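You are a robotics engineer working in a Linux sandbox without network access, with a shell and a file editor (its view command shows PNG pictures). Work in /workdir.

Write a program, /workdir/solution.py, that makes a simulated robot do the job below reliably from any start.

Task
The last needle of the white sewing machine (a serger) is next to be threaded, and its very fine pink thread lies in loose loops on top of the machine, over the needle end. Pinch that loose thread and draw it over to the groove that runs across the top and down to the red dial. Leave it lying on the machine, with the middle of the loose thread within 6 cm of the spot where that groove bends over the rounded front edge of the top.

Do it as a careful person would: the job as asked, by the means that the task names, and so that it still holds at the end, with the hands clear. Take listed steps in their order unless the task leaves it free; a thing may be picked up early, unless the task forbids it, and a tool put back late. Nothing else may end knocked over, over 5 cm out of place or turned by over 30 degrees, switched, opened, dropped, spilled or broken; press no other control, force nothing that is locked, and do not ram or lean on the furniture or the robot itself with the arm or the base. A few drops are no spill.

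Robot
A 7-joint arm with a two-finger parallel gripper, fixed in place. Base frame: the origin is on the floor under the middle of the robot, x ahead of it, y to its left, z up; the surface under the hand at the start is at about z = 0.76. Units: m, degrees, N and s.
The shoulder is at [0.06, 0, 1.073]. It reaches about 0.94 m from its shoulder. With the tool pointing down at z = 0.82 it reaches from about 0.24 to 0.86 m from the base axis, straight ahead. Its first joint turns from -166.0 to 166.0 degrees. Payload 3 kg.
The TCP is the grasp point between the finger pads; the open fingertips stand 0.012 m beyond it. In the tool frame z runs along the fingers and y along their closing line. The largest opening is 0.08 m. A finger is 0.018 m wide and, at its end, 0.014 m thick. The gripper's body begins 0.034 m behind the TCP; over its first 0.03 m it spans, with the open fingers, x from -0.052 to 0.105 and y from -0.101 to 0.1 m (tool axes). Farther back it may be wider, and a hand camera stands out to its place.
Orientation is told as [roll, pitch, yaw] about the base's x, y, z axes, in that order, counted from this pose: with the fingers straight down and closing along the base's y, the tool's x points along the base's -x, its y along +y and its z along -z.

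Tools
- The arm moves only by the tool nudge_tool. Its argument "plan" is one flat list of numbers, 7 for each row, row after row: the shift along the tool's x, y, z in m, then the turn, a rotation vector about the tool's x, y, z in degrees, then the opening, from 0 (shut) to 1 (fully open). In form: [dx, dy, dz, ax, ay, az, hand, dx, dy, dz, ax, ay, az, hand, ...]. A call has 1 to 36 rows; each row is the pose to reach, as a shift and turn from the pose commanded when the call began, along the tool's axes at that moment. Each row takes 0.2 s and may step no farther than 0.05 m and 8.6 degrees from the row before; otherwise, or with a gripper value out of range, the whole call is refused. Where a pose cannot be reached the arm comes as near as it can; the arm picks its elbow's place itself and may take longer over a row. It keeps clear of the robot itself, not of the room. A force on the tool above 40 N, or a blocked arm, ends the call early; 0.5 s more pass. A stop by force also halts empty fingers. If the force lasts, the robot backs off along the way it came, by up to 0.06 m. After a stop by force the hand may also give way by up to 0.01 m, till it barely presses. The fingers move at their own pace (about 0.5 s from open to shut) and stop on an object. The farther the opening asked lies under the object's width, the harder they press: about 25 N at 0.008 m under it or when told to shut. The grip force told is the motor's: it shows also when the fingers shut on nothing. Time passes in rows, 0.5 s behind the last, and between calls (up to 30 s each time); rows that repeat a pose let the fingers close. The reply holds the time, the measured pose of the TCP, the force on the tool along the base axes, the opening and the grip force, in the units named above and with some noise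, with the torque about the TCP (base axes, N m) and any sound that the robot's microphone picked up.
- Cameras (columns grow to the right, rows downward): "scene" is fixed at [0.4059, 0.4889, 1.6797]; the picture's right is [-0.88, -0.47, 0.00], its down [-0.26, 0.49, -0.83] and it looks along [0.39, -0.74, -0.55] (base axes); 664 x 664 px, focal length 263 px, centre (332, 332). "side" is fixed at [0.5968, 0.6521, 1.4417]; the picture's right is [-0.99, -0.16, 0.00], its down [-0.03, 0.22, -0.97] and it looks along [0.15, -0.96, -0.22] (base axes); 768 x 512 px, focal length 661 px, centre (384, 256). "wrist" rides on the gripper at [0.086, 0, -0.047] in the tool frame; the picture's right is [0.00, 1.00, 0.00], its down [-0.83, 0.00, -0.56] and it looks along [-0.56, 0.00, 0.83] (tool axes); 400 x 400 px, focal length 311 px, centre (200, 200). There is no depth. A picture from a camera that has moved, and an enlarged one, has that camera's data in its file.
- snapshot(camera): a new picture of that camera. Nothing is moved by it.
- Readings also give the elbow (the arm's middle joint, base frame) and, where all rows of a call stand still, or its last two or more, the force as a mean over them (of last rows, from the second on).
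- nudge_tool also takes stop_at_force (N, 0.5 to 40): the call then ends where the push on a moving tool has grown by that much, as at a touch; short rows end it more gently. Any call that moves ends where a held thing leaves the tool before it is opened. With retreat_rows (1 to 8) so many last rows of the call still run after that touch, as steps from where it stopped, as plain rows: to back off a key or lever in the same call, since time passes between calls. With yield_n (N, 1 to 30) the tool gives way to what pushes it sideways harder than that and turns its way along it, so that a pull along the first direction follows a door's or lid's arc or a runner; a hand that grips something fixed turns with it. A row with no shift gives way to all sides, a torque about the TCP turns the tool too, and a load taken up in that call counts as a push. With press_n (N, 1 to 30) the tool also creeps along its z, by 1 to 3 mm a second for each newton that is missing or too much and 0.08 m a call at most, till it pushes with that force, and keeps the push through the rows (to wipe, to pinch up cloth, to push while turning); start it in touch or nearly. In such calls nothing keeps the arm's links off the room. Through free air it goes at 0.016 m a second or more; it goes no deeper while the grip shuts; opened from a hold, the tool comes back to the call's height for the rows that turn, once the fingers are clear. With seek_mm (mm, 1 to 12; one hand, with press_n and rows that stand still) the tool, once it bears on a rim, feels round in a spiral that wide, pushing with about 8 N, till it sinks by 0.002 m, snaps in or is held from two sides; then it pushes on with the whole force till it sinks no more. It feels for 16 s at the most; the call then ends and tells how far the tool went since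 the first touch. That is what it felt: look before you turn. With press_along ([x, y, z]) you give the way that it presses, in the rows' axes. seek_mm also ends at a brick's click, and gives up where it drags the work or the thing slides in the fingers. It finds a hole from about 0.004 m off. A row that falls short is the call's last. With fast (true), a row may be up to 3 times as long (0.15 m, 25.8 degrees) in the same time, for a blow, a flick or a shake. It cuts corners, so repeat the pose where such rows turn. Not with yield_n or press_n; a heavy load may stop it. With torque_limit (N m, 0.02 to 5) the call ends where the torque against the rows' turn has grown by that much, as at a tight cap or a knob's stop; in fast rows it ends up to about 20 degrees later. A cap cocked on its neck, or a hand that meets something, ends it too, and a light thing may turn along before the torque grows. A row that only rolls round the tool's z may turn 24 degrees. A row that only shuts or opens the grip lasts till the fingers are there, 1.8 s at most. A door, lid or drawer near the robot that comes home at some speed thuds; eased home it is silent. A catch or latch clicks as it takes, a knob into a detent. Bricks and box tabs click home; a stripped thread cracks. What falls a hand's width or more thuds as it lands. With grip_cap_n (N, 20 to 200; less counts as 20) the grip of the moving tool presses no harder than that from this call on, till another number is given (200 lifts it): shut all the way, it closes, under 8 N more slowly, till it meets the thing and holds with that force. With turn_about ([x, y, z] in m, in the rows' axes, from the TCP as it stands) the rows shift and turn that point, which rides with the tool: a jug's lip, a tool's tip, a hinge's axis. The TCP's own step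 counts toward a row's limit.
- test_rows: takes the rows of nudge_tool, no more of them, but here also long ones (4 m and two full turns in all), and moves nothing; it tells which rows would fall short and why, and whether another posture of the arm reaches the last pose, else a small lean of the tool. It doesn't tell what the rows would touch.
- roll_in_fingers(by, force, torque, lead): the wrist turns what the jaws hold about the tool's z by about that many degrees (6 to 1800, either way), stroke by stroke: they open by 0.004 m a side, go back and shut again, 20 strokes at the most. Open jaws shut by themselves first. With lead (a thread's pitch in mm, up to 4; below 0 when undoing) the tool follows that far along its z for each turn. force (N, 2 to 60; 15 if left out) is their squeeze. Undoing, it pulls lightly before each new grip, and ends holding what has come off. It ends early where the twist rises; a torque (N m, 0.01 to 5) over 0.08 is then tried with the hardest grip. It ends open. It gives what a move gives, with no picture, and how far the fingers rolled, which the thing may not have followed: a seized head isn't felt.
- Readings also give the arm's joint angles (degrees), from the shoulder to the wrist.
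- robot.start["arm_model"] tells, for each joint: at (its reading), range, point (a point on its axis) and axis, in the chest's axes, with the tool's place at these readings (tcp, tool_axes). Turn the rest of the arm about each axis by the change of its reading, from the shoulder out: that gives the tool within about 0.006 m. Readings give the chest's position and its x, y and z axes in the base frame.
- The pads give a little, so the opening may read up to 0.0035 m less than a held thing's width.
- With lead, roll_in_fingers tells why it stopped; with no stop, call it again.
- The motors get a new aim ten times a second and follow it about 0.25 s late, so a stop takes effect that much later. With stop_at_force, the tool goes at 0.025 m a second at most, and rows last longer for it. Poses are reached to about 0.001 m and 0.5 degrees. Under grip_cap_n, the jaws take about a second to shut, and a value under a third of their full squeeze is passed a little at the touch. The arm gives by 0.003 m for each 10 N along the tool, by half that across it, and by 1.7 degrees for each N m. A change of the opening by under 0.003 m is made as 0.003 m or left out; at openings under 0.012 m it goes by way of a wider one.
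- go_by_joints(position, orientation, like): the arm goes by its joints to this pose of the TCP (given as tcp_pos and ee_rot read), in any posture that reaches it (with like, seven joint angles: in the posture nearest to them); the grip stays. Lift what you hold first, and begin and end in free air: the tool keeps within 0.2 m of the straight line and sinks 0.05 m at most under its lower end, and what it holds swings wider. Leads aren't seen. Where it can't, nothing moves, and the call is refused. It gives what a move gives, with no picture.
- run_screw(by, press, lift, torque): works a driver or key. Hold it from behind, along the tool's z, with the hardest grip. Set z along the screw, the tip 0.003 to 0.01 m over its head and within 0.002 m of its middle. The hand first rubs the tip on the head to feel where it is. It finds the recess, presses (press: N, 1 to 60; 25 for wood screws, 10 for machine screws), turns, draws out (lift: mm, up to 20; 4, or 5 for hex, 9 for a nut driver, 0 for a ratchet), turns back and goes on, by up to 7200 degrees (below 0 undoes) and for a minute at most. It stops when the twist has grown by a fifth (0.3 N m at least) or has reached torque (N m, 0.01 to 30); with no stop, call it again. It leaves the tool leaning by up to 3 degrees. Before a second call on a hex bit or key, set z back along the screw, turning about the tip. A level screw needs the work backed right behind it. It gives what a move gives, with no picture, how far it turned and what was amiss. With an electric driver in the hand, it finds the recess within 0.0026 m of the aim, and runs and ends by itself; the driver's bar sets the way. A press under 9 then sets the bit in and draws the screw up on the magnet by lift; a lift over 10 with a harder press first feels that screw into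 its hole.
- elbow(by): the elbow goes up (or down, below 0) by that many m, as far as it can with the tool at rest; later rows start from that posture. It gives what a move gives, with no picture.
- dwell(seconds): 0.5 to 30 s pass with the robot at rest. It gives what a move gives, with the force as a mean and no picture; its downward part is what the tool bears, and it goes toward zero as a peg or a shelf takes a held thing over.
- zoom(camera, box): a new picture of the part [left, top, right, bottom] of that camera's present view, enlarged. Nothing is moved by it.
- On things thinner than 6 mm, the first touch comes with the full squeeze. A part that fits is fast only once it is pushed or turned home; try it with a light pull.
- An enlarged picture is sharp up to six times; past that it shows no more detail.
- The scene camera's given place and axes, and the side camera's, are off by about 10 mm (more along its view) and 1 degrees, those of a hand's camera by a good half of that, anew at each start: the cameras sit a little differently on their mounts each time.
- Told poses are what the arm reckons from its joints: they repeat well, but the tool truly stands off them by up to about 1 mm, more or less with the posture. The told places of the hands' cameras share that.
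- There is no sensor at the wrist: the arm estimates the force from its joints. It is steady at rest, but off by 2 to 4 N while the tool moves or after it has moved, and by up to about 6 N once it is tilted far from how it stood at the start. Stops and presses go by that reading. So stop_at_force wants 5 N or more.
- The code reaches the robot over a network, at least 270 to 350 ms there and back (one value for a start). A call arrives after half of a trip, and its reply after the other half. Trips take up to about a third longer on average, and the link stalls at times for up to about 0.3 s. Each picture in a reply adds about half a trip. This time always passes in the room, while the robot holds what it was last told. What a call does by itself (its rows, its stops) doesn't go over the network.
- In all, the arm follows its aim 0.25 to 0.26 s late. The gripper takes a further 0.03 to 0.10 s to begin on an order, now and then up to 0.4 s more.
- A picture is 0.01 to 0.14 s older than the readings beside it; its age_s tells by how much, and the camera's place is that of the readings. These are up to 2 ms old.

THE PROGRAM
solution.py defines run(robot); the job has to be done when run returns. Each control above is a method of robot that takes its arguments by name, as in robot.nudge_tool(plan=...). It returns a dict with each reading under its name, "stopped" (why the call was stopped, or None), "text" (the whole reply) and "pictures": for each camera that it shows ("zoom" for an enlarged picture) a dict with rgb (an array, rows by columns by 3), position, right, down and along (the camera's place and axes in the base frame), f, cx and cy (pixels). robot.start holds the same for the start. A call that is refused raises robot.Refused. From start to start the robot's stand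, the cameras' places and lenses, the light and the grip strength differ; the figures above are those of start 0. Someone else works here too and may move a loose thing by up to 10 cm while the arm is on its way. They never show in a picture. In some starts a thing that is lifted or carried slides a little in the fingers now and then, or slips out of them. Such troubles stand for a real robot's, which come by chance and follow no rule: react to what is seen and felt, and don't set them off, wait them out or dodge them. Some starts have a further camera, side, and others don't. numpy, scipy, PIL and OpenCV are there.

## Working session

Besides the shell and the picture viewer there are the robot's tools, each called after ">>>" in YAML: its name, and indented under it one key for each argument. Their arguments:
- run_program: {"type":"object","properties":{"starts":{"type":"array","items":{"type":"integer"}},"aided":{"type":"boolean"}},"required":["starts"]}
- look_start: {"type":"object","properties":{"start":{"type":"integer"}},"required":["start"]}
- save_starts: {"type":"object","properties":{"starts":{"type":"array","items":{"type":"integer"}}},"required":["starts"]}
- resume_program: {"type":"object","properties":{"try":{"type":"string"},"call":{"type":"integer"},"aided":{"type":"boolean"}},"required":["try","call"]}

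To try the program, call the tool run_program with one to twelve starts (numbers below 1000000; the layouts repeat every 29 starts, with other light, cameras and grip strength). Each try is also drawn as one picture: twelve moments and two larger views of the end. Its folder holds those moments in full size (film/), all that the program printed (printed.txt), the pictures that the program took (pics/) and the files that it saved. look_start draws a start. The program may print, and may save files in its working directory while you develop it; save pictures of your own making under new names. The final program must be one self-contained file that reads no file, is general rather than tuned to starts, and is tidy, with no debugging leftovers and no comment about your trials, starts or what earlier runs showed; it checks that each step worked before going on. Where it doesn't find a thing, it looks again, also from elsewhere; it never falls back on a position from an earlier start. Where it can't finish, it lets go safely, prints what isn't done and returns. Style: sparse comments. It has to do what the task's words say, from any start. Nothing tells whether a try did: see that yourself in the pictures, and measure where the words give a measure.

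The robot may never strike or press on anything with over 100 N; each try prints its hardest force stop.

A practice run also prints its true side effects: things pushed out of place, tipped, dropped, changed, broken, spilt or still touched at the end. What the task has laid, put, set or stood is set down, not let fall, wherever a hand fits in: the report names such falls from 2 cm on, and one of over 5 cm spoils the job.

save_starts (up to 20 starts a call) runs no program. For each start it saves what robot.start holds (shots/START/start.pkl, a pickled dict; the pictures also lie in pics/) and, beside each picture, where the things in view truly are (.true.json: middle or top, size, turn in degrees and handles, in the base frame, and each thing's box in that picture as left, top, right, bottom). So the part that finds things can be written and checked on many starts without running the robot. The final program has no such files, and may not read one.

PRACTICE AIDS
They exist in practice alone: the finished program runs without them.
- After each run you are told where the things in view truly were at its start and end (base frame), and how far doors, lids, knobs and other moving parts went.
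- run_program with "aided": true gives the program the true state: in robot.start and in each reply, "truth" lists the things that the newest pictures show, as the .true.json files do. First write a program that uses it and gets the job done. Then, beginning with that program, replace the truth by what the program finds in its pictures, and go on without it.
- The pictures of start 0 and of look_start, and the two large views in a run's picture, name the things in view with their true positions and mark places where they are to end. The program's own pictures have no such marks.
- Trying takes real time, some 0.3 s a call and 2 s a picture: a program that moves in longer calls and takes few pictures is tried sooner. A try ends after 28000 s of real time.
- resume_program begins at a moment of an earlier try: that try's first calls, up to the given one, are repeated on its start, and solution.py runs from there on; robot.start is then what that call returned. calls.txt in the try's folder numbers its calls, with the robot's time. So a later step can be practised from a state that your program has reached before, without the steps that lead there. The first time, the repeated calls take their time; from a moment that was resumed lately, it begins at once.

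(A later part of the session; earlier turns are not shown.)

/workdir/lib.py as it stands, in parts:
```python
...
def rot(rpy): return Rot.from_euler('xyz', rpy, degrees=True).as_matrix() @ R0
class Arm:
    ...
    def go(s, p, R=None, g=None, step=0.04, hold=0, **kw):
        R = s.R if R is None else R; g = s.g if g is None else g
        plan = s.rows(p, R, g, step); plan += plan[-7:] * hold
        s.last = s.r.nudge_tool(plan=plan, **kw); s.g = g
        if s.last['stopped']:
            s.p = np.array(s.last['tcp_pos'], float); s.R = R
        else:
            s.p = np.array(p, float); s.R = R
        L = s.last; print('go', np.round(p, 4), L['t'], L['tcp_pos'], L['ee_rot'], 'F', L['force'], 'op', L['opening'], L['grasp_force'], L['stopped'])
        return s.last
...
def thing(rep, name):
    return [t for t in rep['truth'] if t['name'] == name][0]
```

View /workdir/pics/a.png

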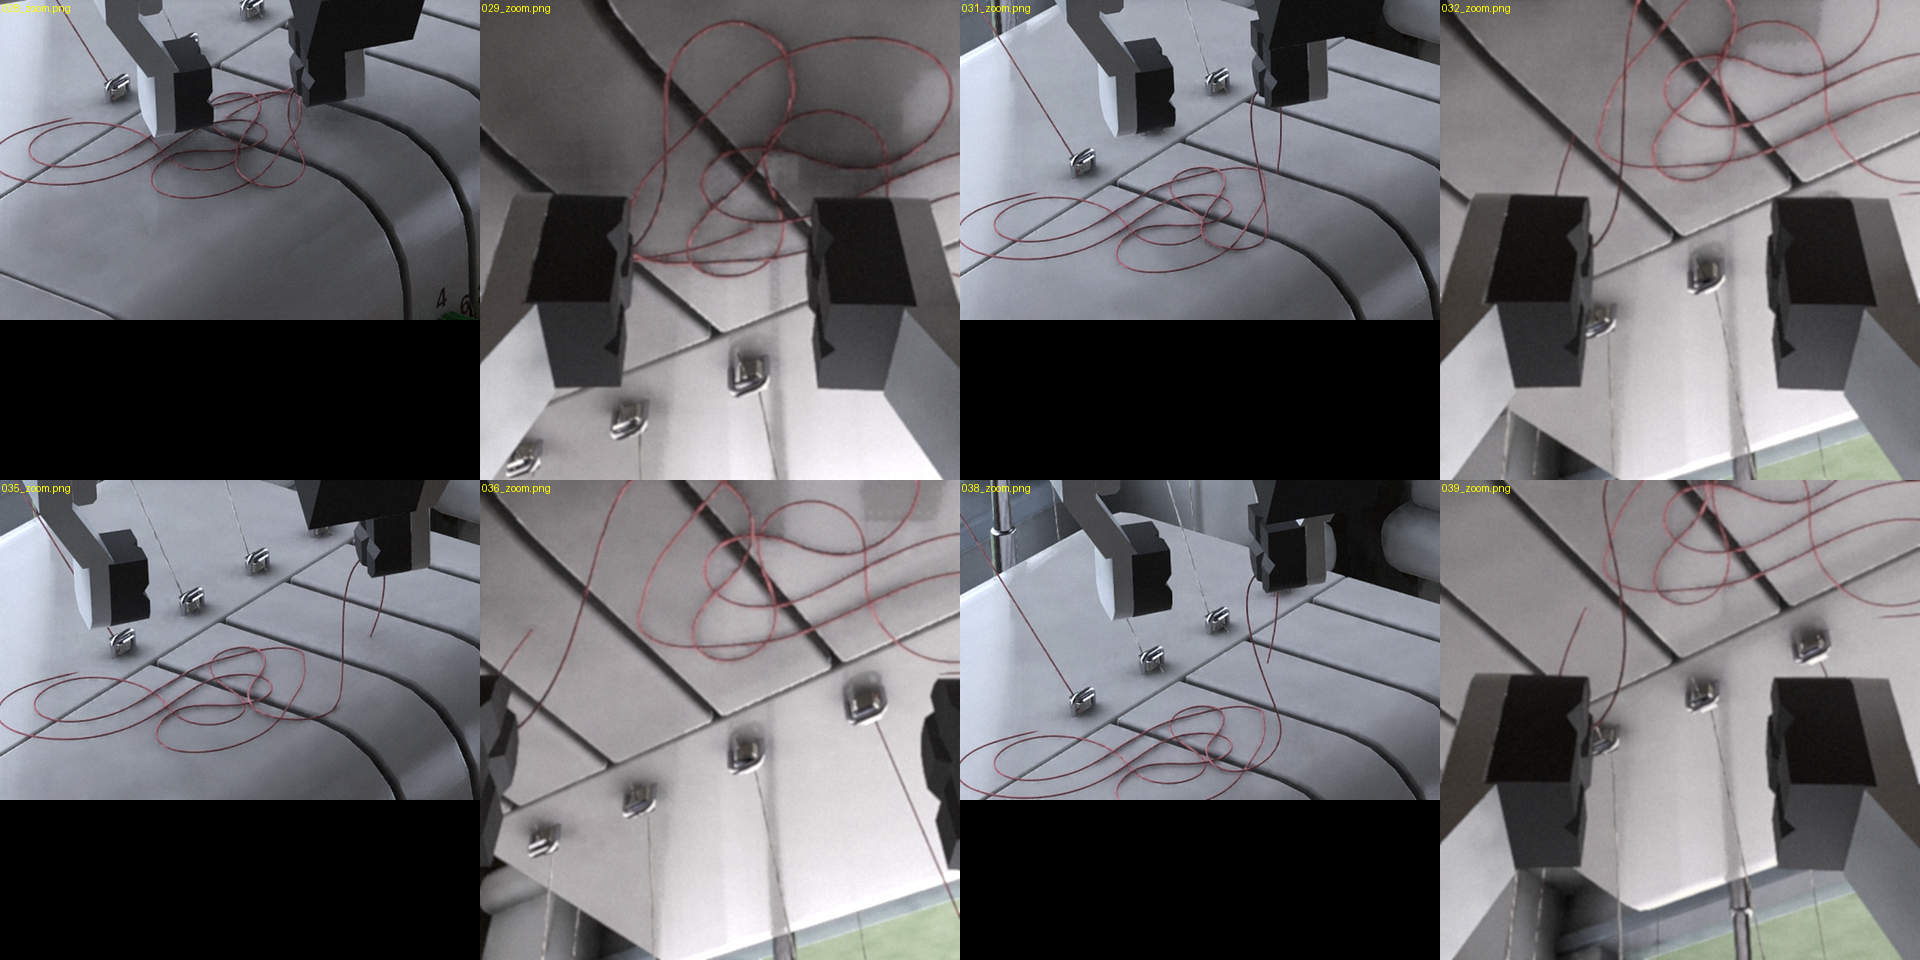

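```bash
cd /workdir; sed -i 's/^        L = s.last; print(/        L = s.last; print(*(/; s/L\[.stopped.\])$/(L["stopped"] or "")[:50]), file=LOG, flush=True)/' lib.py; sed -i '2a LOG = open("log.txt", "w")' lib.py; grep -n LOG lib.py; cat > e8.py <<'E'
VAR = {'A': (4, None, [0]), 'B': (8, 20, [0]), 'C': (6, 20, list(np.arange(0.076, 0.011, -0.004)) + [0.008, 0.004, 0]), 'D': (8, 20, [0.0008])}
def run(robot):
    a = Arm(robot)
    s = np.array(thing(robot.start, 'serger')['centre']) - [0.846, -0.102, 1.005]
    k0 = int(abs(robot.start['tcp_pos'][1]) * 1e4)
    R = rot([0, 0, -90])
    a.go(s + [0.77, 0.05, 1.16], R, 1)
    robot.zoom(camera='wrist', box=[0, 0, 400, 400])
    res = []
    for k, y in enumerate((0.05, 0.015, -0.02)):
        name = list(VAR)[(k0 + k) % len(VAR)]; press, cap, ops = VAR[name]
        p = s + [0.812, y, 1.087]
        a.go(p + [0, 0, 0.01], g=1, step=0.02)
        a.go(p + [0, 0, -0.01], step=0.002, stop_at_force=5)
        plan = []
        for o in [0.08] * 3 + ops + ops[-1:] * 2: plan += [0, 0, 0, 0, 0, 0, float(o / 0.08)]
        t0 = a.last['t']
        r = robot.nudge_tool(plan=plan, press_n=press, grip_cap_n=cap or 200); a.g = ops[-1] / 0.08
        a.p = np.array(r['tcp_pos']); p = a.p.copy()
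        r2 = a.go(p + [-0.005, -0.015, 0.024], step=0.006)
        th = thing(r2, 'pink thread')
        a.go(p + [0, -0.003, 0.008], step=0.004)
        a.go(a.p, g=0.3, hold=1)
        r3 = a.go(a.p + [-0.005, 0, 0.022], step=0.01, hold=2)
        t3 = thing(r3, 'pink thread')
        res.append(f"{name} op{r['opening']*1000:.1f} g{r['grasp_force']:.0f} t{r['t']-t0:.1f} lift{(th['centre'][2]-1.075)*1000:.0f}/{(th['top_z']-1.075)*1000:.0f} after{(t3['top_z']-1.075)*1000:.0f}")
        if t3['top_z'] > 1.09: break
    print('RES', ' | '.join(res))
E
cat lib.py e8.py > solution.py
```

```text
3:LOG = open("log.txt", "w")
22:        L = s.last; print(*('go', np.round(p, 4), L['t'], L['tcp_pos'], L['ee_rot'], 'F', L['force'], 'op', L['opening'], L['grasp_force'], (L["stopped"] or "")[:50]), file=LOG, flush=True)
```

>>> run_program:
  starts: [1,3,4,5,6,7,8,9,10,11,12,24]
  aided: true

```text
start 1: the program ran to its end; ended at 60 s after 23 calls; force stops 0; side effects: none; picture: runs/011_start1/film.png
truly, at the start (base frame, m): pink thread middle [0.767, 0.105, 1.075]; serger middle [0.796, -0.002, 1.005], turned -90.0 degrees
truly, at the end (base frame, m): pink thread middle [0.765, 0.099, 1.075]; serger middle [0.796, -0.002, 1.005], turned -90.0 degrees; red tension dial middle [0.691, 0.028, 1.026], turned to -0.0 degrees (shut -60.0, open 60.0); mast thread middle [0.862, 0.012, 1.158]; green tension dial middle [0.691, 0.002, 1.026], turned to -0.0 degrees (shut -60.0, open 60.0); yellow tension dial middle [0.691, -0.025, 1.026], turned to -0.0 degrees (shut -60.0, open 60.0); mast thread middle [0.862, -0.033, 1.158]; foot pressure dial middle [0.758, 0.207, 1.018], turned to -0.0 degrees (shut -60.0, open 60.0); blue tension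 dial middle [0.691, -0.051, 1.026], turned to -0.0 degrees (shut -60.0, open 60.0); feed thread middle [0.923, 0.01, 1.066]; mast thread middle [0.862, -0.079, 1.158]; feed thread middle [0.926, -0.055, 1.066]; mast thread middle [0.862, -0.125, 1.158]; presser foot middle [0.739, 0.114, 0.887], slid to -0.0002 (shut -0.001, open 0.005); feed thread middle [0.923, -0.12, 1.066]; workbook middle [0.927, 0.219, 0.897], turned -90.0 degrees
truly, parts that move: foot pressure dial turns from -60 (shut) to 60 (open) degrees: -0 at the start, -0 to -0 on the way, -0 at the end; needle air button slides from 0 (shut) to 3 (open) mm: -0 at the start, -0 to -0 on the way, -0 at the end; red tension dial turns from -60 (shut) to 60 (open) degrees: -0 at the start, -0 to -0 on the way, -0 at the end; green tension dial turns from -60 (shut) to 60 (open) degrees: -0 at the start, -0 to -0 on the way, -0 at the end; yellow tension dial turns from -60 (shut) to 60 (open) degrees: -0 at the start, -0 to -0 on the way, -0 at the end; blue tension dial turns from -60 (shut) to 60 (open) degrees: -0 at the start, -0 to -0 on the way, -0 at the end; presser foot slides from -1 (shut) to 5 (open) mm: -0 at the start, -0.2 to -0 on the way, -0.2 at the end; feed dog slides from -3 (shut) to 3 (open) mm: 0 at the start, 0 to 0 on the way, 0 at the end
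RES C op0.7 g23 t6.0 lift7/24 after3 | D op0.0 g15 t5.3 lift7/20 after3 | A op0.0 g22 t6.9 lift6/24 after3

start 3: the program ran to its end; ended at 52 s after 23 calls; force stops 0; side effects: left thread is still touched; picture: runs/011_start3/film.png
truly, at the start (base frame, m): pink thread middle [0.817, 0.005, 1.075]; serger middle [0.846, -0.102, 1.005], turned -90.0 degrees
truly, at the end (base frame, m): pink thread middle [0.807, 0.008, 1.078]; serger middle [0.846, -0.102, 1.005], turned -90.0 degrees; red tension dial middle [0.741, -0.072, 1.026], turned to -0.0 degrees (shut -60.0, open 60.0); mast thread middle [0.912, -0.088, 1.158]; green tension dial middle [0.741, -0.098, 1.026], turned to -0.0 degrees (shut -60.0, open 60.0); yellow tension dial middle [0.741, -0.125, 1.026], turned to -0.0 degrees (shut -60.0, open 60.0); mast thread middle [0.912, -0.133, 1.158]; foot pressure dial middle [0.808, 0.107, 1.018], turned to -0.0 degrees (shut -60.0, open 60.0); blue tension dial middle [0.741, -0.151, 1.026], turned to -0.0 degrees (shut -60.0, open 60.0); feed thread middle [0.973, -0.09, 1.066]; mast thread middle [0.912, -0.179, 1.158]; feed thread middle [0.976, -0.155, 1.066]; presser foot middle [0.789, 0.014, 0.887], slid to -0.0002 (shut -0.001, open 0.005); mast thread middle [0.912, -0.225, 1.158]; feed thread middle [0.973, -0.22, 1.066]; workbook middle [0.977, 0.119, 0.897], turned -90.0 degrees
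truly, parts that move: foot pressure dial turns from -60 (shut) to 60 (open) degrees: -0 at the start, -0 to -0 on the way, -0 at the end; needle air button slides from 0 (shut) to 3 (open) mm: -0 at the start, -0 to -0 on the way, -0 at the end; red tension dial turns from -60 (shut) to 60 (open) degrees: -0 at the start, -0 to -0 on the way, -0 at the end; green tension dial turns from -60 (shut) to 60 (open) degrees: -0 at the start, -0 to -0 on the way, -0 at the end; yellow tension dial turns from -60 (shut) to 60 (open) degrees: -0 at the start, -0 to -0 on the way, -0 at the end; blue tension dial turns from -60 (shut) to 60 (open) degrees: -0 at the start, -0 to -0 on the way, -0 at the end; presser foot slides from -1 (shut) to 5 (open) mm: -0 at the start, -0.2 to -0 on the way, -0.2 at the end; feed dog slides from -3 (shut) to 3 (open) mm: 0 at the start, 0 to 0 on the way, 0 at the end
RES A op0.0 g21 t3.3 lift8/24 after3 | B op0.0 g29 t4.8 lift8/24 after3 | C op0.0 g25 t6.0 lift4/28 after28

start 4: the program ran to its end; ended at 53 s after 23 calls; force stops 0; side effects: none; picture: runs/011_start4/film.png
truly, at the start (base frame, m): pink thread middle [0.767, 0.105, 1.075]; serger middle [0.796, -0.002, 1.005], turned -90.0 degrees
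truly, at the end (base frame, m): pink thread middle [0.77, 0.091, 1.075]; serger middle [0.796, -0.002, 1.005], turned -90.0 degrees; red tension dial middle [0.691, 0.028, 1.026], turned to -0.0 degrees (shut -60.0, open 60.0); mast thread middle [0.862, 0.012, 1.158]; green tension dial middle [0.691, 0.002, 1.026], turned to -0.0 degrees (shut -60.0, open 60.0); yellow tension dial middle [0.691, -0.025, 1.026], turned to -0.0 degrees (shut -60.0, open 60.0); mast thread middle [0.862, -0.033, 1.158]; foot pressure dial middle [0.758, 0.207, 1.018], turned to -0.0 degrees (shut -60.0, open 60.0); blue tension dial middle [0.691, -0.051, 1.026], turned to -0.0 degrees (shut -60.0, open 60.0); feed thread middle [0.923, 0.01, 1.066]; mast thread middle [0.862, -0.079, 1.158]; feed thread middle [0.926, -0.055, 1.066]; presser foot middle [0.739, 0.114, 0.887], slid to -0.0002 (shut -0.001, open 0.005); mast thread middle [0.862, -0.125, 1.158]; feed thread middle [0.923, -0.12, 1.066]; foot lever middle [0.762, -0.12, 0.932], turned to -1.1 degrees (shut -8.0, open 36.0)
truly, parts that move: foot pressure dial turns from -60 (shut) to 60 (open) degrees: -0 at the start, -0 to -0 on the way, -0 at the end; needle air button slides from 0 (shut) to 3 (open) mm: -0 at the start, -0 to -0 on the way, -0 at the end; red tension dial turns from -60 (shut) to 60 (open) degrees: -0 at the start, -0 to -0 on the way, -0 at the end; green tension dial turns from -60 (shut) to 60 (open) degrees: -0 at the start, -0 to -0 on the way, -0 at the end; yellow tension dial turns from -60 (shut) to 60 (open) degrees: -0 at the start, -0 to -0 on the way, -0 at the end; blue tension dial turns from -60 (shut) to 60 (open) degrees: -0 at the start, -0 to -0 on the way, -0 at the end;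 presser foot slides from -1 (shut) to 5 (open) mm: -0 at the start, -0.2 to -0 on the way, -0.2 at the end; looper fine-tuning knob turns from -90 (shut) to 50 (open) degrees: -0 at the start, -0 to -0 on the way, -0 at the end
RES A op0.7 g24 t3.0 lift9/27 after3 | B op0.6 g18 t5.3 lift7/20 after3 | C op0.0 g19 t6.5 lift5/21 after3

start 5: the program ran to its end; ended at 57 s after 23 calls; force stops 1, the hardest at 42 N; side effects: none; picture: runs/011_start5/film.png
truly, at the start (base frame, m): pink thread middle [0.767, 0.055, 1.075]; serger middle [0.795, -0.052, 1.005], turned -90.0 degrees
truly, at the end (base frame, m): pink thread middle [0.755, 0.047, 1.075]; serger middle [0.795, -0.052, 1.005], turned -90.0 degrees; red tension dial middle [0.691, -0.022, 1.026], turned to -0.0 degrees (shut -60.0, open 60.0); mast thread middle [0.862, -0.038, 1.158]; green tension dial middle [0.691, -0.049, 1.026], turned to -0.0 degrees (shut -60.0, open 60.0); yellow tension dial middle [0.691, -0.075, 1.026], turned to -0.0 degrees (shut -60.0, open 60.0); mast thread middle [0.862, -0.084, 1.158]; foot pressure dial middle [0.758, 0.157, 1.018], turned to -0.0 degrees (shut -60.0, open 60.0); needle air button middle [0.696, 0.11, 0.983], slid to -0.0 (shut 0.0, open 0.003); blue tension dial middle [0.691, -0.101, 1.026], turned to -0.0 degrees (shut -60.0, open 60.0); feed thread middle [0.923, -0.04, 1.066]; mast thread middle [0.862, -0.129, 1.158]; feed thread middle [0.926, -0.105, 1.066]; presser foot middle [0.739, 0.064, 0.887], slid to -0.0002 (shut -0.001, open 0.005); mast thread middle [0.862, -0.175, 1.158]; looper air button middle [0.714, -0.085, 0.86], slid to -0.0 (shut 0.0, open 0.002)
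truly, parts that move: foot pressure dial turns from -60 (shut) to 60 (open) degrees: -0 at the start, -0 to -0 on the way, -0 at the end; needle air button slides from 0 (shut) to 3 (open) mm: -0 at the start, -0 to -0 on the way, -0 at the end; red tension dial turns from -60 (shut) to 60 (open) degrees: -0 at the start, -0 to -0 on the way, -0 at the end; green tension dial turns from -60 (shut) to 60 (open) degrees: -0 at the start, -0 to -0 on the way, -0 at the end; yellow tension dial turns from -60 (shut) to 60 (open) degrees: -0 at the start, -0 to -0 on the way, -0 at the end; blue tension dial turns from -60 (shut) to 60 (open) degrees: -0 at the start, -0 to -0 on the way, -0 at the end; presser foot slides from -1 (shut) to 5 (open) mm: -0 at the start, -0.2 to -0 on the way, -0.2 at the end; feed dog slides from -3 (shut) to 3 (open) mm: 0 at the start, 0 to 0 on the way, 0 at the end
RES D op0.0 g26 t4.6 lift8/25 after3 | A op1.4 g8 t7.0 lift11/29 after6 | B op0.0 g10 t6.9 lift2/21 after5

start 6: the program ran to its end; ended at 22 s after 9 calls; force stops 0; side effects: left thread is still touched; picture: runs/011_start6/film.png
truly, at the start (base frame, m): pink thread middle [0.817, 0.005, 1.075]; serger middle [0.845, -0.102, 1.005], turned -90.0 degrees
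truly, at the end (base frame, m): pink thread middle [0.816, 0.016, 1.077]; serger middle [0.845, -0.102, 1.005], turned -90.0 degrees; foot pressure dial middle [0.808, 0.107, 1.018], turned to -0.0 degrees (shut -60.0, open 60.0); red tension dial middle [0.741, -0.072, 1.026], turned to -0.0 degrees (shut -60.0, open 60.0); mast thread middle [0.912, -0.088, 1.158]; green tension dial middle [0.741, -0.099, 1.026], turned to -0.0 degrees (shut -60.0, open 60.0); yellow tension dial middle [0.741, -0.125, 1.026], turned to -0.0 degrees (shut -60.0, open 60.0); mast thread middle [0.912, -0.134, 1.158]; feed thread middle [0.973, -0.09, 1.066]; blue tension dial middle [0.741, -0.151, 1.026], turned to -0.0 degrees (shut -60.0, open 60.0); presser foot middle [0.789, 0.014, 0.887], slid to -0.0001 (shut -0.001, open 0.005); mast thread middle [0.912, -0.179, 1.158]; feed thread middle [0.976, -0.155, 1.066]; workbook middle [0.977, 0.118, 0.897], turned -90.0 degrees; laminated threading chart middle [0.969, 0.158, 0.896], turned -90.0 degrees; mast thread middle [0.912, -0.225, 1.158]
truly, parts that move: foot pressure dial turns from -60 (shut) to 60 (open) degrees: -0 at the start, -0 to -0 on the way, -0 at the end; needle air button slides from 0 (shut) to 3 (open) mm: -0 at the start, -0 to -0 on the way, -0 at the end; red tension dial turns from -60 (shut) to 60 (open) degrees: -0 at the start, -0 to -0 on the way, -0 at the end; green tension dial turns from -60 (shut) to 60 (open) degrees: -0 at the start, -0 to -0 on the way, -0 at the end; yellow tension dial turns from -60 (shut) to 60 (open) degrees: -0 at the start, -0 to -0 on the way, -0 at the end; blue tension dial turns from -60 (shut) to 60 (open) degrees: -0 at the start, -0 to -0 on the way, -0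 at the end; presser foot slides from -1 (shut) to 5 (open) mm: -0 at the start, -0.1 to -0 on the way, -0.1 at the end; looper fine-tuning knob turns from -90 (shut) to 50 (open) degrees: -0 at the start, -0 to -0 on the way, -0 at the end
RES A op0.0 g18 t3.0 lift8/25 after29

start 7: the program ran to its end; ended at 57 s after 23 calls; force stops 0; side effects: none; picture: runs/011_start7/film.png
truly, at the start (base frame, m): pink thread middle [0.767, 0.105, 1.075]; serger middle [0.796, -0.002, 1.005], turned -90.0 degrees
truly, at the end (base frame, m): pink thread middle [0.763, 0.107, 1.075]; serger middle [0.796, -0.002, 1.005], turned -90.0 degrees; red tension dial middle [0.691, 0.028, 1.026], turned to -0.0 degrees (shut -60.0, open 60.0); mast thread middle [0.862, 0.012, 1.158]; green tension dial middle [0.691, 0.002, 1.026], turned to -0.0 degrees (shut -60.0, open 60.0); yellow tension dial middle [0.691, -0.025, 1.026], turned to -0.0 degrees (shut -60.0, open 60.0); mast thread middle [0.862, -0.033, 1.158]; foot pressure dial middle [0.758, 0.207, 1.018], turned to 0.0 degrees (shut -60.0, open 60.0); needle air button middle [0.696, 0.16, 0.983], slid to -0.0 (shut 0.0, open 0.003); blue tension dial middle [0.691, -0.051, 1.026], turned to -0.0 degrees (shut -60.0, open 60.0); feed thread middle [0.923, 0.01, 1.066]; mast thread middle [0.862, -0.079, 1.158]; needle bar middle [0.721, 0.112, 0.927], slid to 0.0 (shut 0.0, open 0.025); feed thread middle [0.926, -0.055, 1.066]; mast thread middle [0.862, -0.125, 1.158]; presser foot middle [0.739, 0.114, 0.887], slid to -0.0002 (shut -0.001, open 0.005)
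truly, parts that move: foot pressure dial turns from -60 (shut) to 60 (open) degrees: -0 at the start, -0 to -0 on the way, 0 at the end; needle air button slides from 0 (shut) to 3 (open) mm: -0 at the start, -0 to -0 on the way, -0 at the end; red tension dial turns from -60 (shut) to 60 (open) degrees: -0 at the start, -0 to -0 on the way, -0 at the end; green tension dial turns from -60 (shut) to 60 (open) degrees: -0 at the start, -0 to -0 on the way, -0 at the end; yellow tension dial turns from -60 (shut) to 60 (open) degrees: -0 at the start, -0 to -0 on the way, -0 at the end; needle bar slides from 0 (shut) to 25 (open) mm: 0 at the start, 0 to 0 on the way, 0 at the end; blue tension dial turns from -60 (shut) to 60 (open) degrees: -0 at the start, -0 to -0 on the way, -0 at the end; presser foot slides from -1 (shut) to 5 (open) mm: -0 at the start, -0.2 to -0 on the way, -0.2 at the end
RES A op0.0 g24 t3.3 lift8/24 after3 | B op0.5 g21 t4.7 lift7/21 after3 | C op0.5 g7 t10.7 lift3/23 after3

start 8: the program ran to its end; ended at 54 s after 23 calls; force stops 0; side effects: none; picture: runs/011_start8/film.png
truly, at the start (base frame, m): pink thread middle [0.767, 0.055, 1.075]; serger middle [0.796, -0.052, 1.005], turned -90.0 degrees
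truly, at the end (base frame, m): pink thread middle [0.759, 0.041, 1.075]; serger middle [0.796, -0.052, 1.005], turned -90.0 degrees; red tension dial middle [0.691, -0.022, 1.026], turned to -0.0 degrees (shut -60.0, open 60.0); mast thread middle [0.862, -0.038, 1.158]; green tension dial middle [0.691, -0.048, 1.026], turned to -0.0 degrees (shut -60.0, open 60.0); yellow tension dial middle [0.691, -0.075, 1.026], turned to -0.0 degrees (shut -60.0, open 60.0); mast thread middle [0.862, -0.083, 1.158]; foot pressure dial middle [0.758, 0.157, 1.018], turned to -0.0 degrees (shut -60.0, open 60.0); needle air button middle [0.696, 0.11, 0.983], slid to -0.0 (shut 0.0, open 0.003); blue tension dial middle [0.691, -0.101, 1.026], turned to -0.0 degrees (shut -60.0, open 60.0); feed thread middle [0.923, -0.04, 1.066]; mast thread middle [0.862, -0.129, 1.158]; feed thread middle [0.926, -0.105, 1.066]; presser foot middle [0.739, 0.064, 0.887], slid to -0.0002 (shut -0.001, open 0.005); mast thread middle [0.862, -0.175, 1.158]; feed thread middle [0.923, -0.17, 1.066]
truly, parts that move: foot pressure dial turns from -60 (shut) to 60 (open) degrees: -0 at the start, -0 to -0 on the way, -0 at the end; needle air button slides from 0 (shut) to 3 (open) mm: -0 at the start, -0 to -0 on the way, -0 at the end; red tension dial turns from -60 (shut) to 60 (open) degrees: -0 at the start, -0 to -0 on the way, -0 at the end; green tension dial turns from -60 (shut) to 60 (open) degrees: -0 at the start, -0 to -0 on the way, -0 at the end; yellow tension dial turns from -60 (shut) to 60 (open) degrees: -0 at the start, -0 to -0 on the way, -0 at the end; blue tension dial turns from -60 (shut) to 60 (open) degrees: -0 at the start, -0 to -0 on the way, -0 at the end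; presser foot slides from -1 (shut) to 5 (open) mm: -0 at the start, -0.2 to -0 on the way, -0.2 at the end; looper fine-tuning knob turns from -90 (shut) to 50 (open) degrees: -0 at the start, -0 to -0 on the way, -0 at the end
RES B op0.0 g27 t5.2 lift6/21 after3 | C op0.0 g21 t7.6 lift7/21 after3 | D op0.0 g27 t4.9 lift5/24 after3

start 9: the program ran to its end; ended at 57 s after 23 calls; force stops 0; side effects: none; picture: runs/011_start9/film.png
truly, at the start (base frame, m): pink thread middle [0.817, 0.005, 1.075]; serger middle [0.845, -0.102, 1.005], turned -90.0 degrees
truly, at the end (base frame, m): pink thread middle [0.815, 0.011, 1.075]; serger middle [0.845, -0.102, 1.005], turned -90.0 degrees; red tension dial middle [0.741, -0.072, 1.026], turned to 0.0 degrees (shut -60.0, open 60.0); mast thread middle [0.912, -0.088, 1.158]; green tension dial middle [0.741, -0.099, 1.026], turned to 0.0 degrees (shut -60.0, open 60.0); yellow tension dial middle [0.741, -0.125, 1.026], turned to 0.0 degrees (shut -60.0, open 60.0); mast thread middle [0.912, -0.134, 1.158]; foot pressure dial middle [0.808, 0.107, 1.018], turned to 0.0 degrees (shut -60.0, open 60.0); needle air button middle [0.746, 0.06, 0.983], slid to -0.0 (shut 0.0, open 0.003); blue tension dial middle [0.741, -0.151, 1.026], turned to 0.0 degrees (shut -60.0, open 60.0); feed thread middle [0.973, -0.09, 1.066]; mast thread middle [0.912, -0.179, 1.158]; needle bar middle [0.771, 0.012, 0.927], slid to 0.0 (shut 0.0, open 0.025); feed thread middle [0.976, -0.155, 1.066]; mast thread middle [0.912, -0.225, 1.158]; presser foot middle [0.789, 0.014, 0.887], slid to -0.0002 (shut -0.001, open 0.005)
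truly, parts that move: foot pressure dial turns from -60 (shut) to 60 (open) degrees: -0 at the start, -0 to -0 on the way, 0 at the end; needle air button slides from 0 (shut) to 3 (open) mm: -0 at the start, -0 to -0 on the way, -0 at the end; red tension dial turns from -60 (shut) to 60 (open) degrees: -0 at the start, -0 to -0 on the way, 0 at the end; green tension dial turns from -60 (shut) to 60 (open) degrees: -0 at the start, -0 to -0 on the way, 0 at the end; yellow tension dial turns from -60 (shut) to 60 (open) degrees: -0 at the start, -0 to -0 on the way, 0 at the end; needle bar slides from 0 (shut) to 25 (open) mm: 0 at the start, 0 to 0 on the way, 0 at the end; blue tension dial turns from -60 (shut) to 60 (open) degrees: -0 at the start, -0 to -0 on the way, 0 at the end; presser foot slides from -1 (shut) to 5 (open) mm: -0 at the start, -0.2 to -0 on the way, -0.2 at the end
RES C op0.0 g28 t9.4 lift9/34 after3 | D op0.0 g24 t6.0 lift8/23 after3 | A op0.0 g32 t3.2 lift6/24 after3

start 10: the program ran to its end; ended at 53 s after 23 calls; force stops 0; side effects: none; picture: runs/011_start10/film.png
truly, at the start (base frame, m): pink thread middle [0.767, 0.105, 1.075]; serger middle [0.796, -0.002, 1.005], turned -90.0 degrees
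truly, at the end (base frame, m): pink thread middle [0.757, 0.094, 1.075]; serger middle [0.796, -0.002, 1.005], turned -90.0 degrees; red tension dial middle [0.691, 0.028, 1.026], turned to -0.0 degrees (shut -60.0, open 60.0); mast thread middle [0.862, 0.012, 1.158]; green tension dial middle [0.691, 0.001, 1.026], turned to -0.0 degrees (shut -60.0, open 60.0); yellow tension dial middle [0.691, -0.025, 1.026], turned to -0.0 degrees (shut -60.0, open 60.0); mast thread middle [0.862, -0.034, 1.158]; foot pressure dial middle [0.758, 0.207, 1.018], turned to -0.0 degrees (shut -60.0, open 60.0); needle air button middle [0.696, 0.16, 0.983], slid to -0.0 (shut 0.0, open 0.003); blue tension dial middle [0.691, -0.051, 1.026], turned to -0.0 degrees (shut -60.0, open 60.0); feed thread middle [0.923, 0.01, 1.066]; mast thread middle [0.862, -0.079, 1.158]; feed thread middle [0.926, -0.055, 1.066]; presser foot middle [0.739, 0.114, 0.887], slid to -0.0002 (shut -0.001, open 0.005); mast thread middle [0.862, -0.125, 1.158]; feed thread middle [0.923, -0.12, 1.066]
truly, parts that move: foot pressure dial turns from -60 (shut) to 60 (open) degrees: -0 at the start, -0 to -0 on the way, -0 at the end; needle air button slides from 0 (shut) to 3 (open) mm: -0 at the start, -0 to -0 on the way, -0 at the end; red tension dial turns from -60 (shut) to 60 (open) degrees: -0 at the start, -0 to -0 on the way, -0 at the end; green tension dial turns from -60 (shut) to 60 (open) degrees: -0 at the start, -0 to -0 on the way, -0 at the end; yellow tension dial turns from -60 (shut) to 60 (open) degrees: -0 at the start, -0 to -0 on the way, -0 at the end; blue tension dial turns from -60 (shut) to 60 (open) degrees: -0 at the start, -0 to -0 on the way, -0 at the end; presser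 foot slides from -1 (shut) to 5 (open) mm: -0 at the start, -0.2 to -0 on the way, -0.2 at the end; looper fine-tuning knob turns from -90 (shut) to 50 (open) degrees: -0 at the start, -0 to -0 on the way, -0 at the end
RES B op0.0 g22 t4.6 lift5/18 after3 | C op0.0 g21 t5.8 lift6/20 after3 | D op0.0 g24 t4.6 lift7/31 after3

start 11: the program ran to its end; ended at 38 s after 16 calls; force stops 0; side effects: left thread is still touched; picture: runs/011_start11/film.png
truly, at the start (base frame, m): pink thread middle [0.767, 0.055, 1.075]; serger middle [0.796, -0.052, 1.005], turned -90.0 degrees
truly, at the end (base frame, m): pink thread middle [0.764, 0.052, 1.077]; serger middle [0.796, -0.052, 1.005], turned -90.0 degrees; foot pressure dial middle [0.758, 0.157, 1.018], turned to -0.0 degrees (shut -60.0, open 60.0); red tension dial middle [0.691, -0.022, 1.026], turned to -0.0 degrees (shut -60.0, open 60.0); mast thread middle [0.862, -0.038, 1.158]; green tension dial middle [0.691, -0.048, 1.026], turned to -0.0 degrees (shut -60.0, open 60.0); yellow tension dial middle [0.691, -0.075, 1.026], turned to -0.0 degrees (shut -60.0, open 60.0); mast thread middle [0.862, -0.083, 1.158]; blue tension dial middle [0.691, -0.101, 1.026], turned to -0.0 degrees (shut -60.0, open 60.0); feed thread middle [0.923, -0.04, 1.066]; mast thread middle [0.862, -0.129, 1.158]; presser foot middle [0.739, 0.064, 0.887], slid to -0.0001 (shut -0.001, open 0.005); feed thread middle [0.926, -0.105, 1.066]; mast thread middle [0.862, -0.175, 1.158]; feed thread middle [0.923, -0.17, 1.066]; workbook middle [0.927, 0.169, 0.897], turned -90.0 degrees
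truly, parts that move: foot pressure dial turns from -60 (shut) to 60 (open) degrees: -0 at the start, -0 to -0 on the way, -0 at the end; needle air button slides from 0 (shut) to 3 (open) mm: -0 at the start, -0 to -0 on the way, -0 at the end; red tension dial turns from -60 (shut) to 60 (open) degrees: -0 at the start, -0 to -0 on the way, -0 at the end; green tension dial turns from -60 (shut) to 60 (open) degrees: -0 at the start, -0 to -0 on the way, -0 at the end; yellow tension dial turns from -60 (shut) to 60 (open) degrees: -0 at the start, -0 to -0 on the way, -0 at the end; blue tension dial turns from -60 (shut) to 60 (open) degrees: -0 at the start, -0 to -0 on the way, -0 at the end; presser foot slides from -1 (shut) to 5 (open) mm: -0 at the start, -0.1 to -0 on the way, -0.1 at the end; looper fine-tuning knob turns from -90 (shut) to 50 (open) degrees: -0 at the start, -0 to -0 on the way, -0 at the end
RES A op1.5 g3 t6.9 lift7/21 after3 | B op0.0 g22 t4.2 lift7/26 after26

start 12: the program ran to its end; ended at 54 s after 23 calls; force stops 1, the hardest at 81 N; side effects: none; picture: runs/011_start12/film.png
truly, at the start (base frame, m): pink thread middle [0.817, 0.005, 1.075]; serger middle [0.846, -0.102, 1.005], turned -90.0 degrees
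truly, at the end (base frame, m): pink thread middle [0.814, -0.003, 1.075]; serger middle [0.845, -0.102, 1.005], turned -90.0 degrees; red tension dial middle [0.741, -0.072, 1.026], turned to -0.0 degrees (shut -60.0, open 60.0); mast thread middle [0.912, -0.088, 1.158]; green tension dial middle [0.741, -0.098, 1.026], turned to -0.0 degrees (shut -60.0, open 60.0); yellow tension dial middle [0.741, -0.125, 1.026], turned to -0.0 degrees (shut -60.0, open 60.0); mast thread middle [0.912, -0.133, 1.158]; foot pressure dial middle [0.808, 0.107, 1.018], turned to -0.0 degrees (shut -60.0, open 60.0); blue tension dial middle [0.741, -0.151, 1.026], turned to -0.0 degrees (shut -60.0, open 60.0); feed thread middle [0.973, -0.09, 1.066]; mast thread middle [0.912, -0.179, 1.158]; feed thread middle [0.976, -0.155, 1.066]; presser foot middle [0.789, 0.014, 0.887], slid to -0.0002 (shut -0.001, open 0.005); mast thread middle [0.912, -0.225, 1.158]; feed thread middle [0.973, -0.22, 1.066]; workbook middle [0.977, 0.119, 0.897], turned -90.0 degrees
truly, parts that move: foot pressure dial turns from -60 (shut) to 60 (open) degrees: -0 at the start, -0 to -0 on the way, -0 at the end; red tension dial turns from -60 (shut) to 60 (open) degrees: -0 at the start, -0 to -0 on the way, -0 at the end; green tension dial turns from -60 (shut) to 60 (open) degrees: -0 at the start, -0 to -0 on the way, -0 at the end; yellow tension dial turns from -60 (shut) to 60 (open) degrees: -0 at the start, -0 to -0 on the way, -0 at the end; blue tension dial turns from -60 (shut) to 60 (open) degrees: -0 at the start, -0 to -0 on the way, -0 at the end; presser foot slides from -1 (shut) to 5 (open) mm: -0 at the start, -0.2 to -0 on the way, -0.2 at the end; looper fine-tuning knob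 turns from -90 (shut) to 50 (open) degrees: -0 at the start, -0 to -0 on the way, -0 at the end; stitch width dial turns from -60 (shut) to 60 (open) degrees: 0 at the start, 0 to 0 on the way, 0 at the end
RES C op0.0 g24 t8.6 lift7/24 after3 | D op0.0 g17 t4.2 lift7/25 after3 | A op0.0 g22 t2.4 lift6/24 after3

start 24: the program ran to its end; ended at 56 s after 23 calls; force stops 0; side effects: none; picture: runs/011_start24/film.png
truly, at the start (base frame, m): pink thread middle [0.767, 0.055, 1.075]; serger middle [0.796, -0.052, 1.005], turned -90.0 degrees; blue tension dial middle [0.691, -0.101, 1.026], turned to -0.0 degrees (shut -60.0, open 60.0); yellow tension dial middle [0.691, -0.075, 1.026], turned to -0.0 degrees (shut -60.0, open 60.0); green tension dial middle [0.691, -0.048, 1.026], turned to -0.0 degrees (shut -60.0, open 60.0)
truly, at the end (base frame, m): pink thread middle [0.763, 0.036, 1.075]; serger middle [0.796, -0.052, 1.005], turned -90.0 degrees; red tension dial middle [0.691, -0.022, 1.026], turned to -0.0 degrees (shut -60.0, open 60.0); mast thread middle [0.862, -0.038, 1.158]; green tension dial middle [0.691, -0.048, 1.026], turned to -0.0 degrees (shut -60.0, open 60.0); yellow tension dial middle [0.691, -0.075, 1.026], turned to -0.0 degrees (shut -60.0, open 60.0); mast thread middle [0.862, -0.083, 1.158]; foot pressure dial middle [0.758, 0.157, 1.018], turned to -0.0 degrees (shut -60.0, open 60.0); blue tension dial middle [0.691, -0.101, 1.026], turned to -0.0 degrees (shut -60.0, open 60.0); feed thread middle [0.923, -0.04, 1.066]; mast thread middle [0.862, -0.129, 1.158]; feed thread middle [0.926, -0.105, 1.066]; presser foot middle [0.739, 0.064, 0.887], slid to -0.0002 (shut -0.001, open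 0.005); mast thread middle [0.862, -0.175, 1.158]; looper fine-tuning knob middle [0.749, -0.035, 0.878], turned to -0.0 degrees (shut -90.0, open 50.0); feed thread middle [0.923, -0.17, 1.066]
truly, parts that move: blue tension dial turns from -60 (shut) to 60 (open) degrees: -0 at the start, -0 to -0 on the way, -0 at the end; yellow tension dial turns from -60 (shut) to 60 (open) degrees: -0 at the start, -0 to -0 on the way, -0 at the end; green tension dial turns from -60 (shut) to 60 (open) degrees: -0 at the start, -0 to -0 on the way, -0 at the end; foot pressure dial turns from -60 (shut) to 60 (open) degrees: -0 at the start, -0 to -0 on the way, -0 at the end; needle air button slides from 0 (shut) to 3 (open) mm: -0 at the start, -0 to -0 on the way, -0 at the end; red tension dial turns from -60 (shut) to 60 (open) degrees: -0 at the start, -0 to -0 on the way, -0 at the end; presser foot slides from -1 (shut) to 5 (open) mm: -0 at the start, -0.2 to -0 on the way, -0.2 at the end; looper fine-tuning knob turns from -90 (shut) to 50 (open) degrees: -0 at the start, -0 to -0 on the way, -0 at the end
RES A op1.6 g4 t6.8 lift8/27 after3 | B op0.0 g18 t5.1 lift7/25 after3 | C op0.0 g24 t6.0 lift5/20 after3
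```

```bash
cd /workdir; for s in 5 12; do echo == $s; cut -c1-170 runs/011_start$s/log.txt | grep -B2 -A1 "passed\|on the tool p"; done; grep -c "" runs/011_start12/log.txt; cat runs/011_start12/calls.txt | tr '\n' ';'
```

```text
== 5
== 12
19
1 4.0 s nudge_tool;2 4.3 s zoom;3 6.1 s nudge_tool;4 8.8 s nudge_tool;5 17.4 s nudge_tool;6 19.2 s nudge_tool;7 21.3 s nudge_tool;8 22.8 s nudge_tool;9 24.6 s nudge_tool;10 25.9 s nudge_tool;11 28.4 s nudge_tool;12 32.6 s nudge_tool;13 34.5 s nudge_tool;14 36.5 s nudge_tool;15 37.9 s nudge_tool;16 39.7 s nudge_tool;17 41.5 s nudge_tool;18 44.0 s nudge_tool;19 46.4 s nudge_tool;20 48.3 s nudge_tool;21 50.3 s nudge_tool;22 51.7 s nudge_tool;23 53.5 s nudge_tool;
```

```bash
cd /workdir; for s in 5 12; do echo == $s; cut -c1-170 runs/011_start$s/log.txt | sed 's/the force on the tool//' | tail -n +2; done
```

```text
== 5
go [0.761 0.1   1.097] 5.5 [0.762, 0.1004, 1.0983] [0.1, 0.1, -90.0] F [0.4, -0.2, 1.9] op 0.0799 0.0 
go [0.761 0.1   1.077] 8.3 [0.7617, 0.1001, 1.0862] [0.1, 0.1, -90.0] F [0.3, -1.6, 0.4] op 0.0799 0.0 stopped in row 10:  changed b
go [0.7562 0.0854 1.1103] 14.8 [0.7562, 0.0854, 1.1101] [0.0, 0.0, -90.1] F [-0.1, -0.1, 2.2] op 0.0 25.8 
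go [0.7612 0.0974 1.0943] 16.9 [0.7613, 0.0978, 1.0941] [0.0, 0.0, -90.1] F [0.4, -1.2, 0.5] op 0.0 25.7 
go [0.7612 0.0974 1.0943] 18.4 [0.7613, 0.0977, 1.094] [0.0, 0.0, -90.1] F [0.3, -1.2, 0.3] op 0.0241 0.1 
go [0.7562 0.0974 1.1163] 20.2 [0.7559, 0.0972, 1.1162] [0.0, 0.0, -90.1] F [-0.3, -1.0, 1.3] op 0.0241 0.0 
go [0.761 0.065 1.097] 21.5 [0.761, 0.065, 1.0964] [-0.1, 0.1, -90.1] F [0.4, 0.1, 1.2] op 0.0796 0.1 
go [0.761 0.065 1.077] 24.3 [0.7611, 0.065, 1.0862] [0.3, 0.0, -90.1] F [0.7, -0.1, 0.6] op 0.0796 0.0 stopped in row 9:  changed by
go [0.7555 0.0503 1.1105] 33.2 [0.7559, 0.0504, 1.1096] [0.0, 0.1, -90.0] F [-0.3, 0.9, 0.7] op 0.0014 7.9 
go [0.7605 0.0623 1.0945] 35.3 [0.7611, 0.0621, 1.0941] [0.0, 0.0, -90.0] F [1.0, 0.1, -0.2] op 0.0014 7.7 
go [0.7605 0.0623 1.0945] 36.8 [0.7611, 0.0621, 1.094] [0.0, 0.0, -90.0] F [1.0, 0.0, -0.3] op 0.0238 0.0 
go [0.7555 0.0623 1.1165] 38.6 [0.7556, 0.0624, 1.1161] [0.0, 0.0, -90.0] F [-0.3, 0.0, 1.0] op 0.0238 0.1 
go [0.761 0.03  1.097] 40.4 [0.7616, 0.0298, 1.0961] [0.0, 0.0, -90.0] F [0.0, -0.4, 0.3] op 0.0799 0.1 
go [0.761 0.03  1.077] 43.1 [0.7617, 0.0298, 1.0863] [0.1, 0.0, -90.0] F [0.1, -1.6, 1.0] op 0.0799 0.0 stopped in row 9:  changed by
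go [0.7554 0.0147 1.1104] 51.8 [0.7567, 0.0151, 1.1066] [0.0, 0.0, -90.0] F [-0.6, -0.4, 0.5] op 0.0 9.9 
go [0.7604 0.0267 1.0944] 53.9 [0.7614, 0.027, 1.0905] [0.0, 0.0, -90.0] F [0.6, 0.1, 0.3] op 0.0 9.9 
go [0.7604 0.0267 1.0944] 55.4 [0.7614, 0.0269, 1.0906] [0.0, 0.0, -90.0] F [0.6, 0.1, 0.3] op 0.0241 0.1 
go [0.7554 0.0267 1.1164] 57.3 [0.7565, 0.0263, 1.1125] [0.0, 0.0, -90.0] F [0.3, -0.1, 1.3] op 0.0241 0.1 
== 12
go [0.812 0.05  1.097] 6.1 [0.8123, 0.0504, 1.0972] [0.0, -0.1, -90.0] F [-0.8, 0.1, 1.6] op 0.08 0.1 
go [0.812 0.05  1.077] 8.8 [0.8121, 0.0494, 1.0865] [0.0, -0.1, -90.1] F [0.5, -0.6, 1.6] op 0.08 0.1 stopped in row 9:  changed by
go [0.8071 0.0352 1.1103] 19.2 [0.8078, 0.0345, 1.1085] [0.0, 0.0, -90.0] F [-0.9, -0.5, -0.1] op 0.0 23.9 
go [0.8121 0.0472 1.0943] 21.3 [0.8123, 0.0471, 1.0924] [0.0, -0.1, -90.0] F [0.3, 1.5, 2.7] op 0.0 23.7 
go [0.8121 0.0472 1.0943] 22.8 [0.8123, 0.047, 1.0926] [0.0, -0.1, -90.0] F [0.2, 1.5, 2.9] op 0.0239 0.1 
go [0.8071 0.0472 1.1163] 24.6 [0.8076, 0.047, 1.1146] [0.0, -0.1, -90.0] F [-0.5, 0.3, 0.4] op 0.0239 0.1 
go [0.812 0.015 1.097] 25.9 [0.8124, 0.0154, 1.0953] [0.0, 0.0, -89.9] F [-0.3, 0.8, 2.8] op 0.08 0.0 
go [0.812 0.015 1.077] 28.4 [0.8123, 0.0146, 1.0864] [0.1, -0.1, -89.9] F [-0.2, -0.4, 2.9] op 0.08 0.0 stopped in row 8:  changed by
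go [8.0670e-01 1.0000e-04 1.1105e+00] 34.5 [0.8071, -0.0, 1.1099] [0.0, 0.0, -90.0] F [-0.4, 2.1, 1.2] op 0.0 17.0 
go [0.8117 0.0121 1.0945] 36.5 [0.812, 0.0121, 1.0947] [0.0, -0.1, -90.0] F [0.1, 1.6, 1.6] op 0.0 17.2 
go [0.8117 0.0121 1.0945] 37.9 [0.812, 0.0119, 1.0947] [0.0, 0.0, -90.0] F [0.1, 1.6, 1.5] op 0.0239 0.0 
go [0.8067 0.0121 1.1165] 39.7 [0.8065, 0.0117, 1.1164] [0.0, 0.0, -90.0] F [0.2, 2.2, 0.7] op 0.0239 0.1 
go [ 0.812 -0.02   1.097] 41.5 [0.8122, -0.0202, 1.0968] [0.1, -0.1, -89.9] F [-0.7, 2.4, 1.6] op 0.08 0.0 
go [ 0.812 -0.02   1.077] 44.0 [0.8126, -0.02, 1.0863] [0.1, -0.1, -90.0] F [0.2, 0.1, 3.2] op 0.08 0.0 stopped in row 8:  changed by
go [ 0.8074 -0.0353  1.1104] 48.3 [0.8068, -0.0347, 1.1099] [0.0, 0.0, -89.9] F [0.1, -0.2, 0.5] op 0.0 22.2 
go [ 0.8124 -0.0233  1.0944] 50.3 [0.8125, -0.023, 1.0942] [0.0, -0.1, -89.9] F [-0.2, -0.3, 1.5] op 0.0 22.3 
go [ 0.8124 -0.0233  1.0944] 51.7 [0.8125, -0.023, 1.0942] [0.0, -0.1, -89.9] F [-0.2, -0.2, 1.5] op 0.0239 0.1 
go [ 0.8074 -0.0233  1.1164] 53.5 [0.8073, -0.0228, 1.1154] [0.0, -0.1, -89.9] F [0.5, 1.3, 0.7] op 0.0239 0.1 
```

```bash
cd /workdir; cat > e9.py <<'E'
def run(robot):
    a = Arm(robot); a.g = 0.3
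    robot.zoom(camera='wrist', box=[0, 0, 400, 400])
    p0 = a.p.copy(); low = np.array([p0[0], p0[1], 1.0945])
    def state(n):
        r = a.go(p0, g=0.3, step=0.01, hold=2); t = thing(r, 'pink thread')
        print(n, t['centre'], t['top_z'], end=' | ')
        return t['top_z'] < 1.09
    def wipe(d):
        a.go(low, step=0.01); a.go(low - [0, 0, 0.015], step=0.002, stop_at_force=5)
        r = a.go(a.p + d, step=0.003, press_n=4); a.p = np.array(r['tcp_pos'])
    state('start')
    for name in ORDER:
        if name == 'reclose':
            a.go(p0, g=0, hold=2); a.go(p0, g=0.3, hold=1)
        if name == 'shake':
            robot.nudge_tool(plan=[0, 0, -0.012, 0, 0, 0, 0.3, 0, 0, 0.012, 0, 0, 0, 0.3] * 4 + [0, 0, 0, 0, 0, 0, 0.3])
        if name == 'wipex': wipe(a.R @ [0.015, 0, 0])
        if name == 'wipe-x': wipe(a.R @ [-0.015, 0, 0])
        if name == 'spread':
            a.go(low, g=0.15, step=0.01); a.go(low - [0, 0, 0.015], step=0.002, stop_at_force=5)
            r = a.go(a.p, g=0.5, hold=1, press_n=4); a.p = np.array(r['tcp_pos'])
        if state(name): break
    a.go(p0 + [-0.03, 0, 0.03])
    for o in (0.003, 0.002, 0.0015, 0.0012, 0.001, 0.0005):
        a.go(a.p, g=0.2); r = a.go(a.p, g=o / 0.08, hold=1); print(o, r['opening'], r['grasp_force'], end='; ')
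ORDER = ['shake', 'spread', 'wipex', 'wipe-x', 'reclose']
E
cat lib.py e9.py > solution.py
```

```text
(no output)
```

>>> resume_program:
  try: "runs/011_start6"
  call: 9
  aided: true

```text
start 6: the program ran to its end; ended at 46 s after 17 calls; force stops 0; side effects: none; picture: runs/012_start6/film.png
truly, at the start (base frame, m): pink thread middle [0.817, 0.005, 1.075]; serger middle [0.845, -0.102, 1.005], turned -90.0 degrees
truly, at the end (base frame, m): pink thread middle [0.814, 0.013, 1.075]; serger middle [0.845, -0.102, 1.005], turned -90.0 degrees; foot pressure dial middle [0.808, 0.107, 1.018], turned to -0.0 degrees (shut -60.0, open 60.0); red tension dial middle [0.741, -0.072, 1.026], turned to -0.0 degrees (shut -60.0, open 60.0); green tension dial middle [0.741, -0.099, 1.026], turned to -0.0 degrees (shut -60.0, open 60.0); mast thread middle [0.912, -0.088, 1.158]; yellow tension dial middle [0.741, -0.125, 1.026], turned to -0.0 degrees (shut -60.0, open 60.0); mast thread middle [0.912, -0.134, 1.158]; blue tension dial middle [0.741, -0.151, 1.026], turned to -0.0 degrees (shut -60.0, open 60.0); feed thread middle [0.973, -0.09, 1.066]; presser foot middle [0.789, 0.014, 0.887], slid to -0.0001 (shut -0.001, open 0.005); mast thread middle [0.912, -0.179, 1.158]; feed thread middle [0.976, -0.155, 1.066]; mast thread middle [0.912, -0.225, 1.158]; workbook middle [0.977, 0.118, 0.897], turned -90.0 degrees; laminated threading chart middle [0.969, 0.158, 0.896], turned -90.0 degrees
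truly, parts that move: foot pressure dial turns from -60 (shut) to 60 (open) degrees: -0 at the start, -0 to -0 on the way, -0 at the end; needle air button slides from 0 (shut) to 3 (open) mm: -0 at the start, -0 to -0 on the way, -0 at the end; red tension dial turns from -60 (shut) to 60 (open) degrees: -0 at the start, -0 to -0 on the way, -0 at the end; green tension dial turns from -60 (shut) to 60 (open) degrees: -0 at the start, -0 to -0 on the way, -0 at the end; yellow tension dial turns from -60 (shut) to 60 (open) degrees: -0 at the start, -0 to -0 on the way, -0 at the end; blue tension dial turns from -60 (shut) to 60 (open) degrees: -0 at the start, -0 to -0 on the way, -0 at the end; presser foot slides from -1 (shut) to 5 (open) mm: -0 at the start, -0.1 to -0 on the way, -0.1 at the end; looper fine-tuning knob turns from -90 (shut) to 50 (open) degrees: -0 at the start, -0 to -0 on the way, -0 at the end
start [0.816, 0.016, 1.077] 1.104 | shake [0.814, 0.013, 1.075] 1.078 | 0.003 0.002 0.0; 0.002 0.002 0.1; 0.0015 0.0 17.8; 0.0012 0.0 17.8; 0.001 0.0 18.2; 0.0005 0.0 18.4;
```

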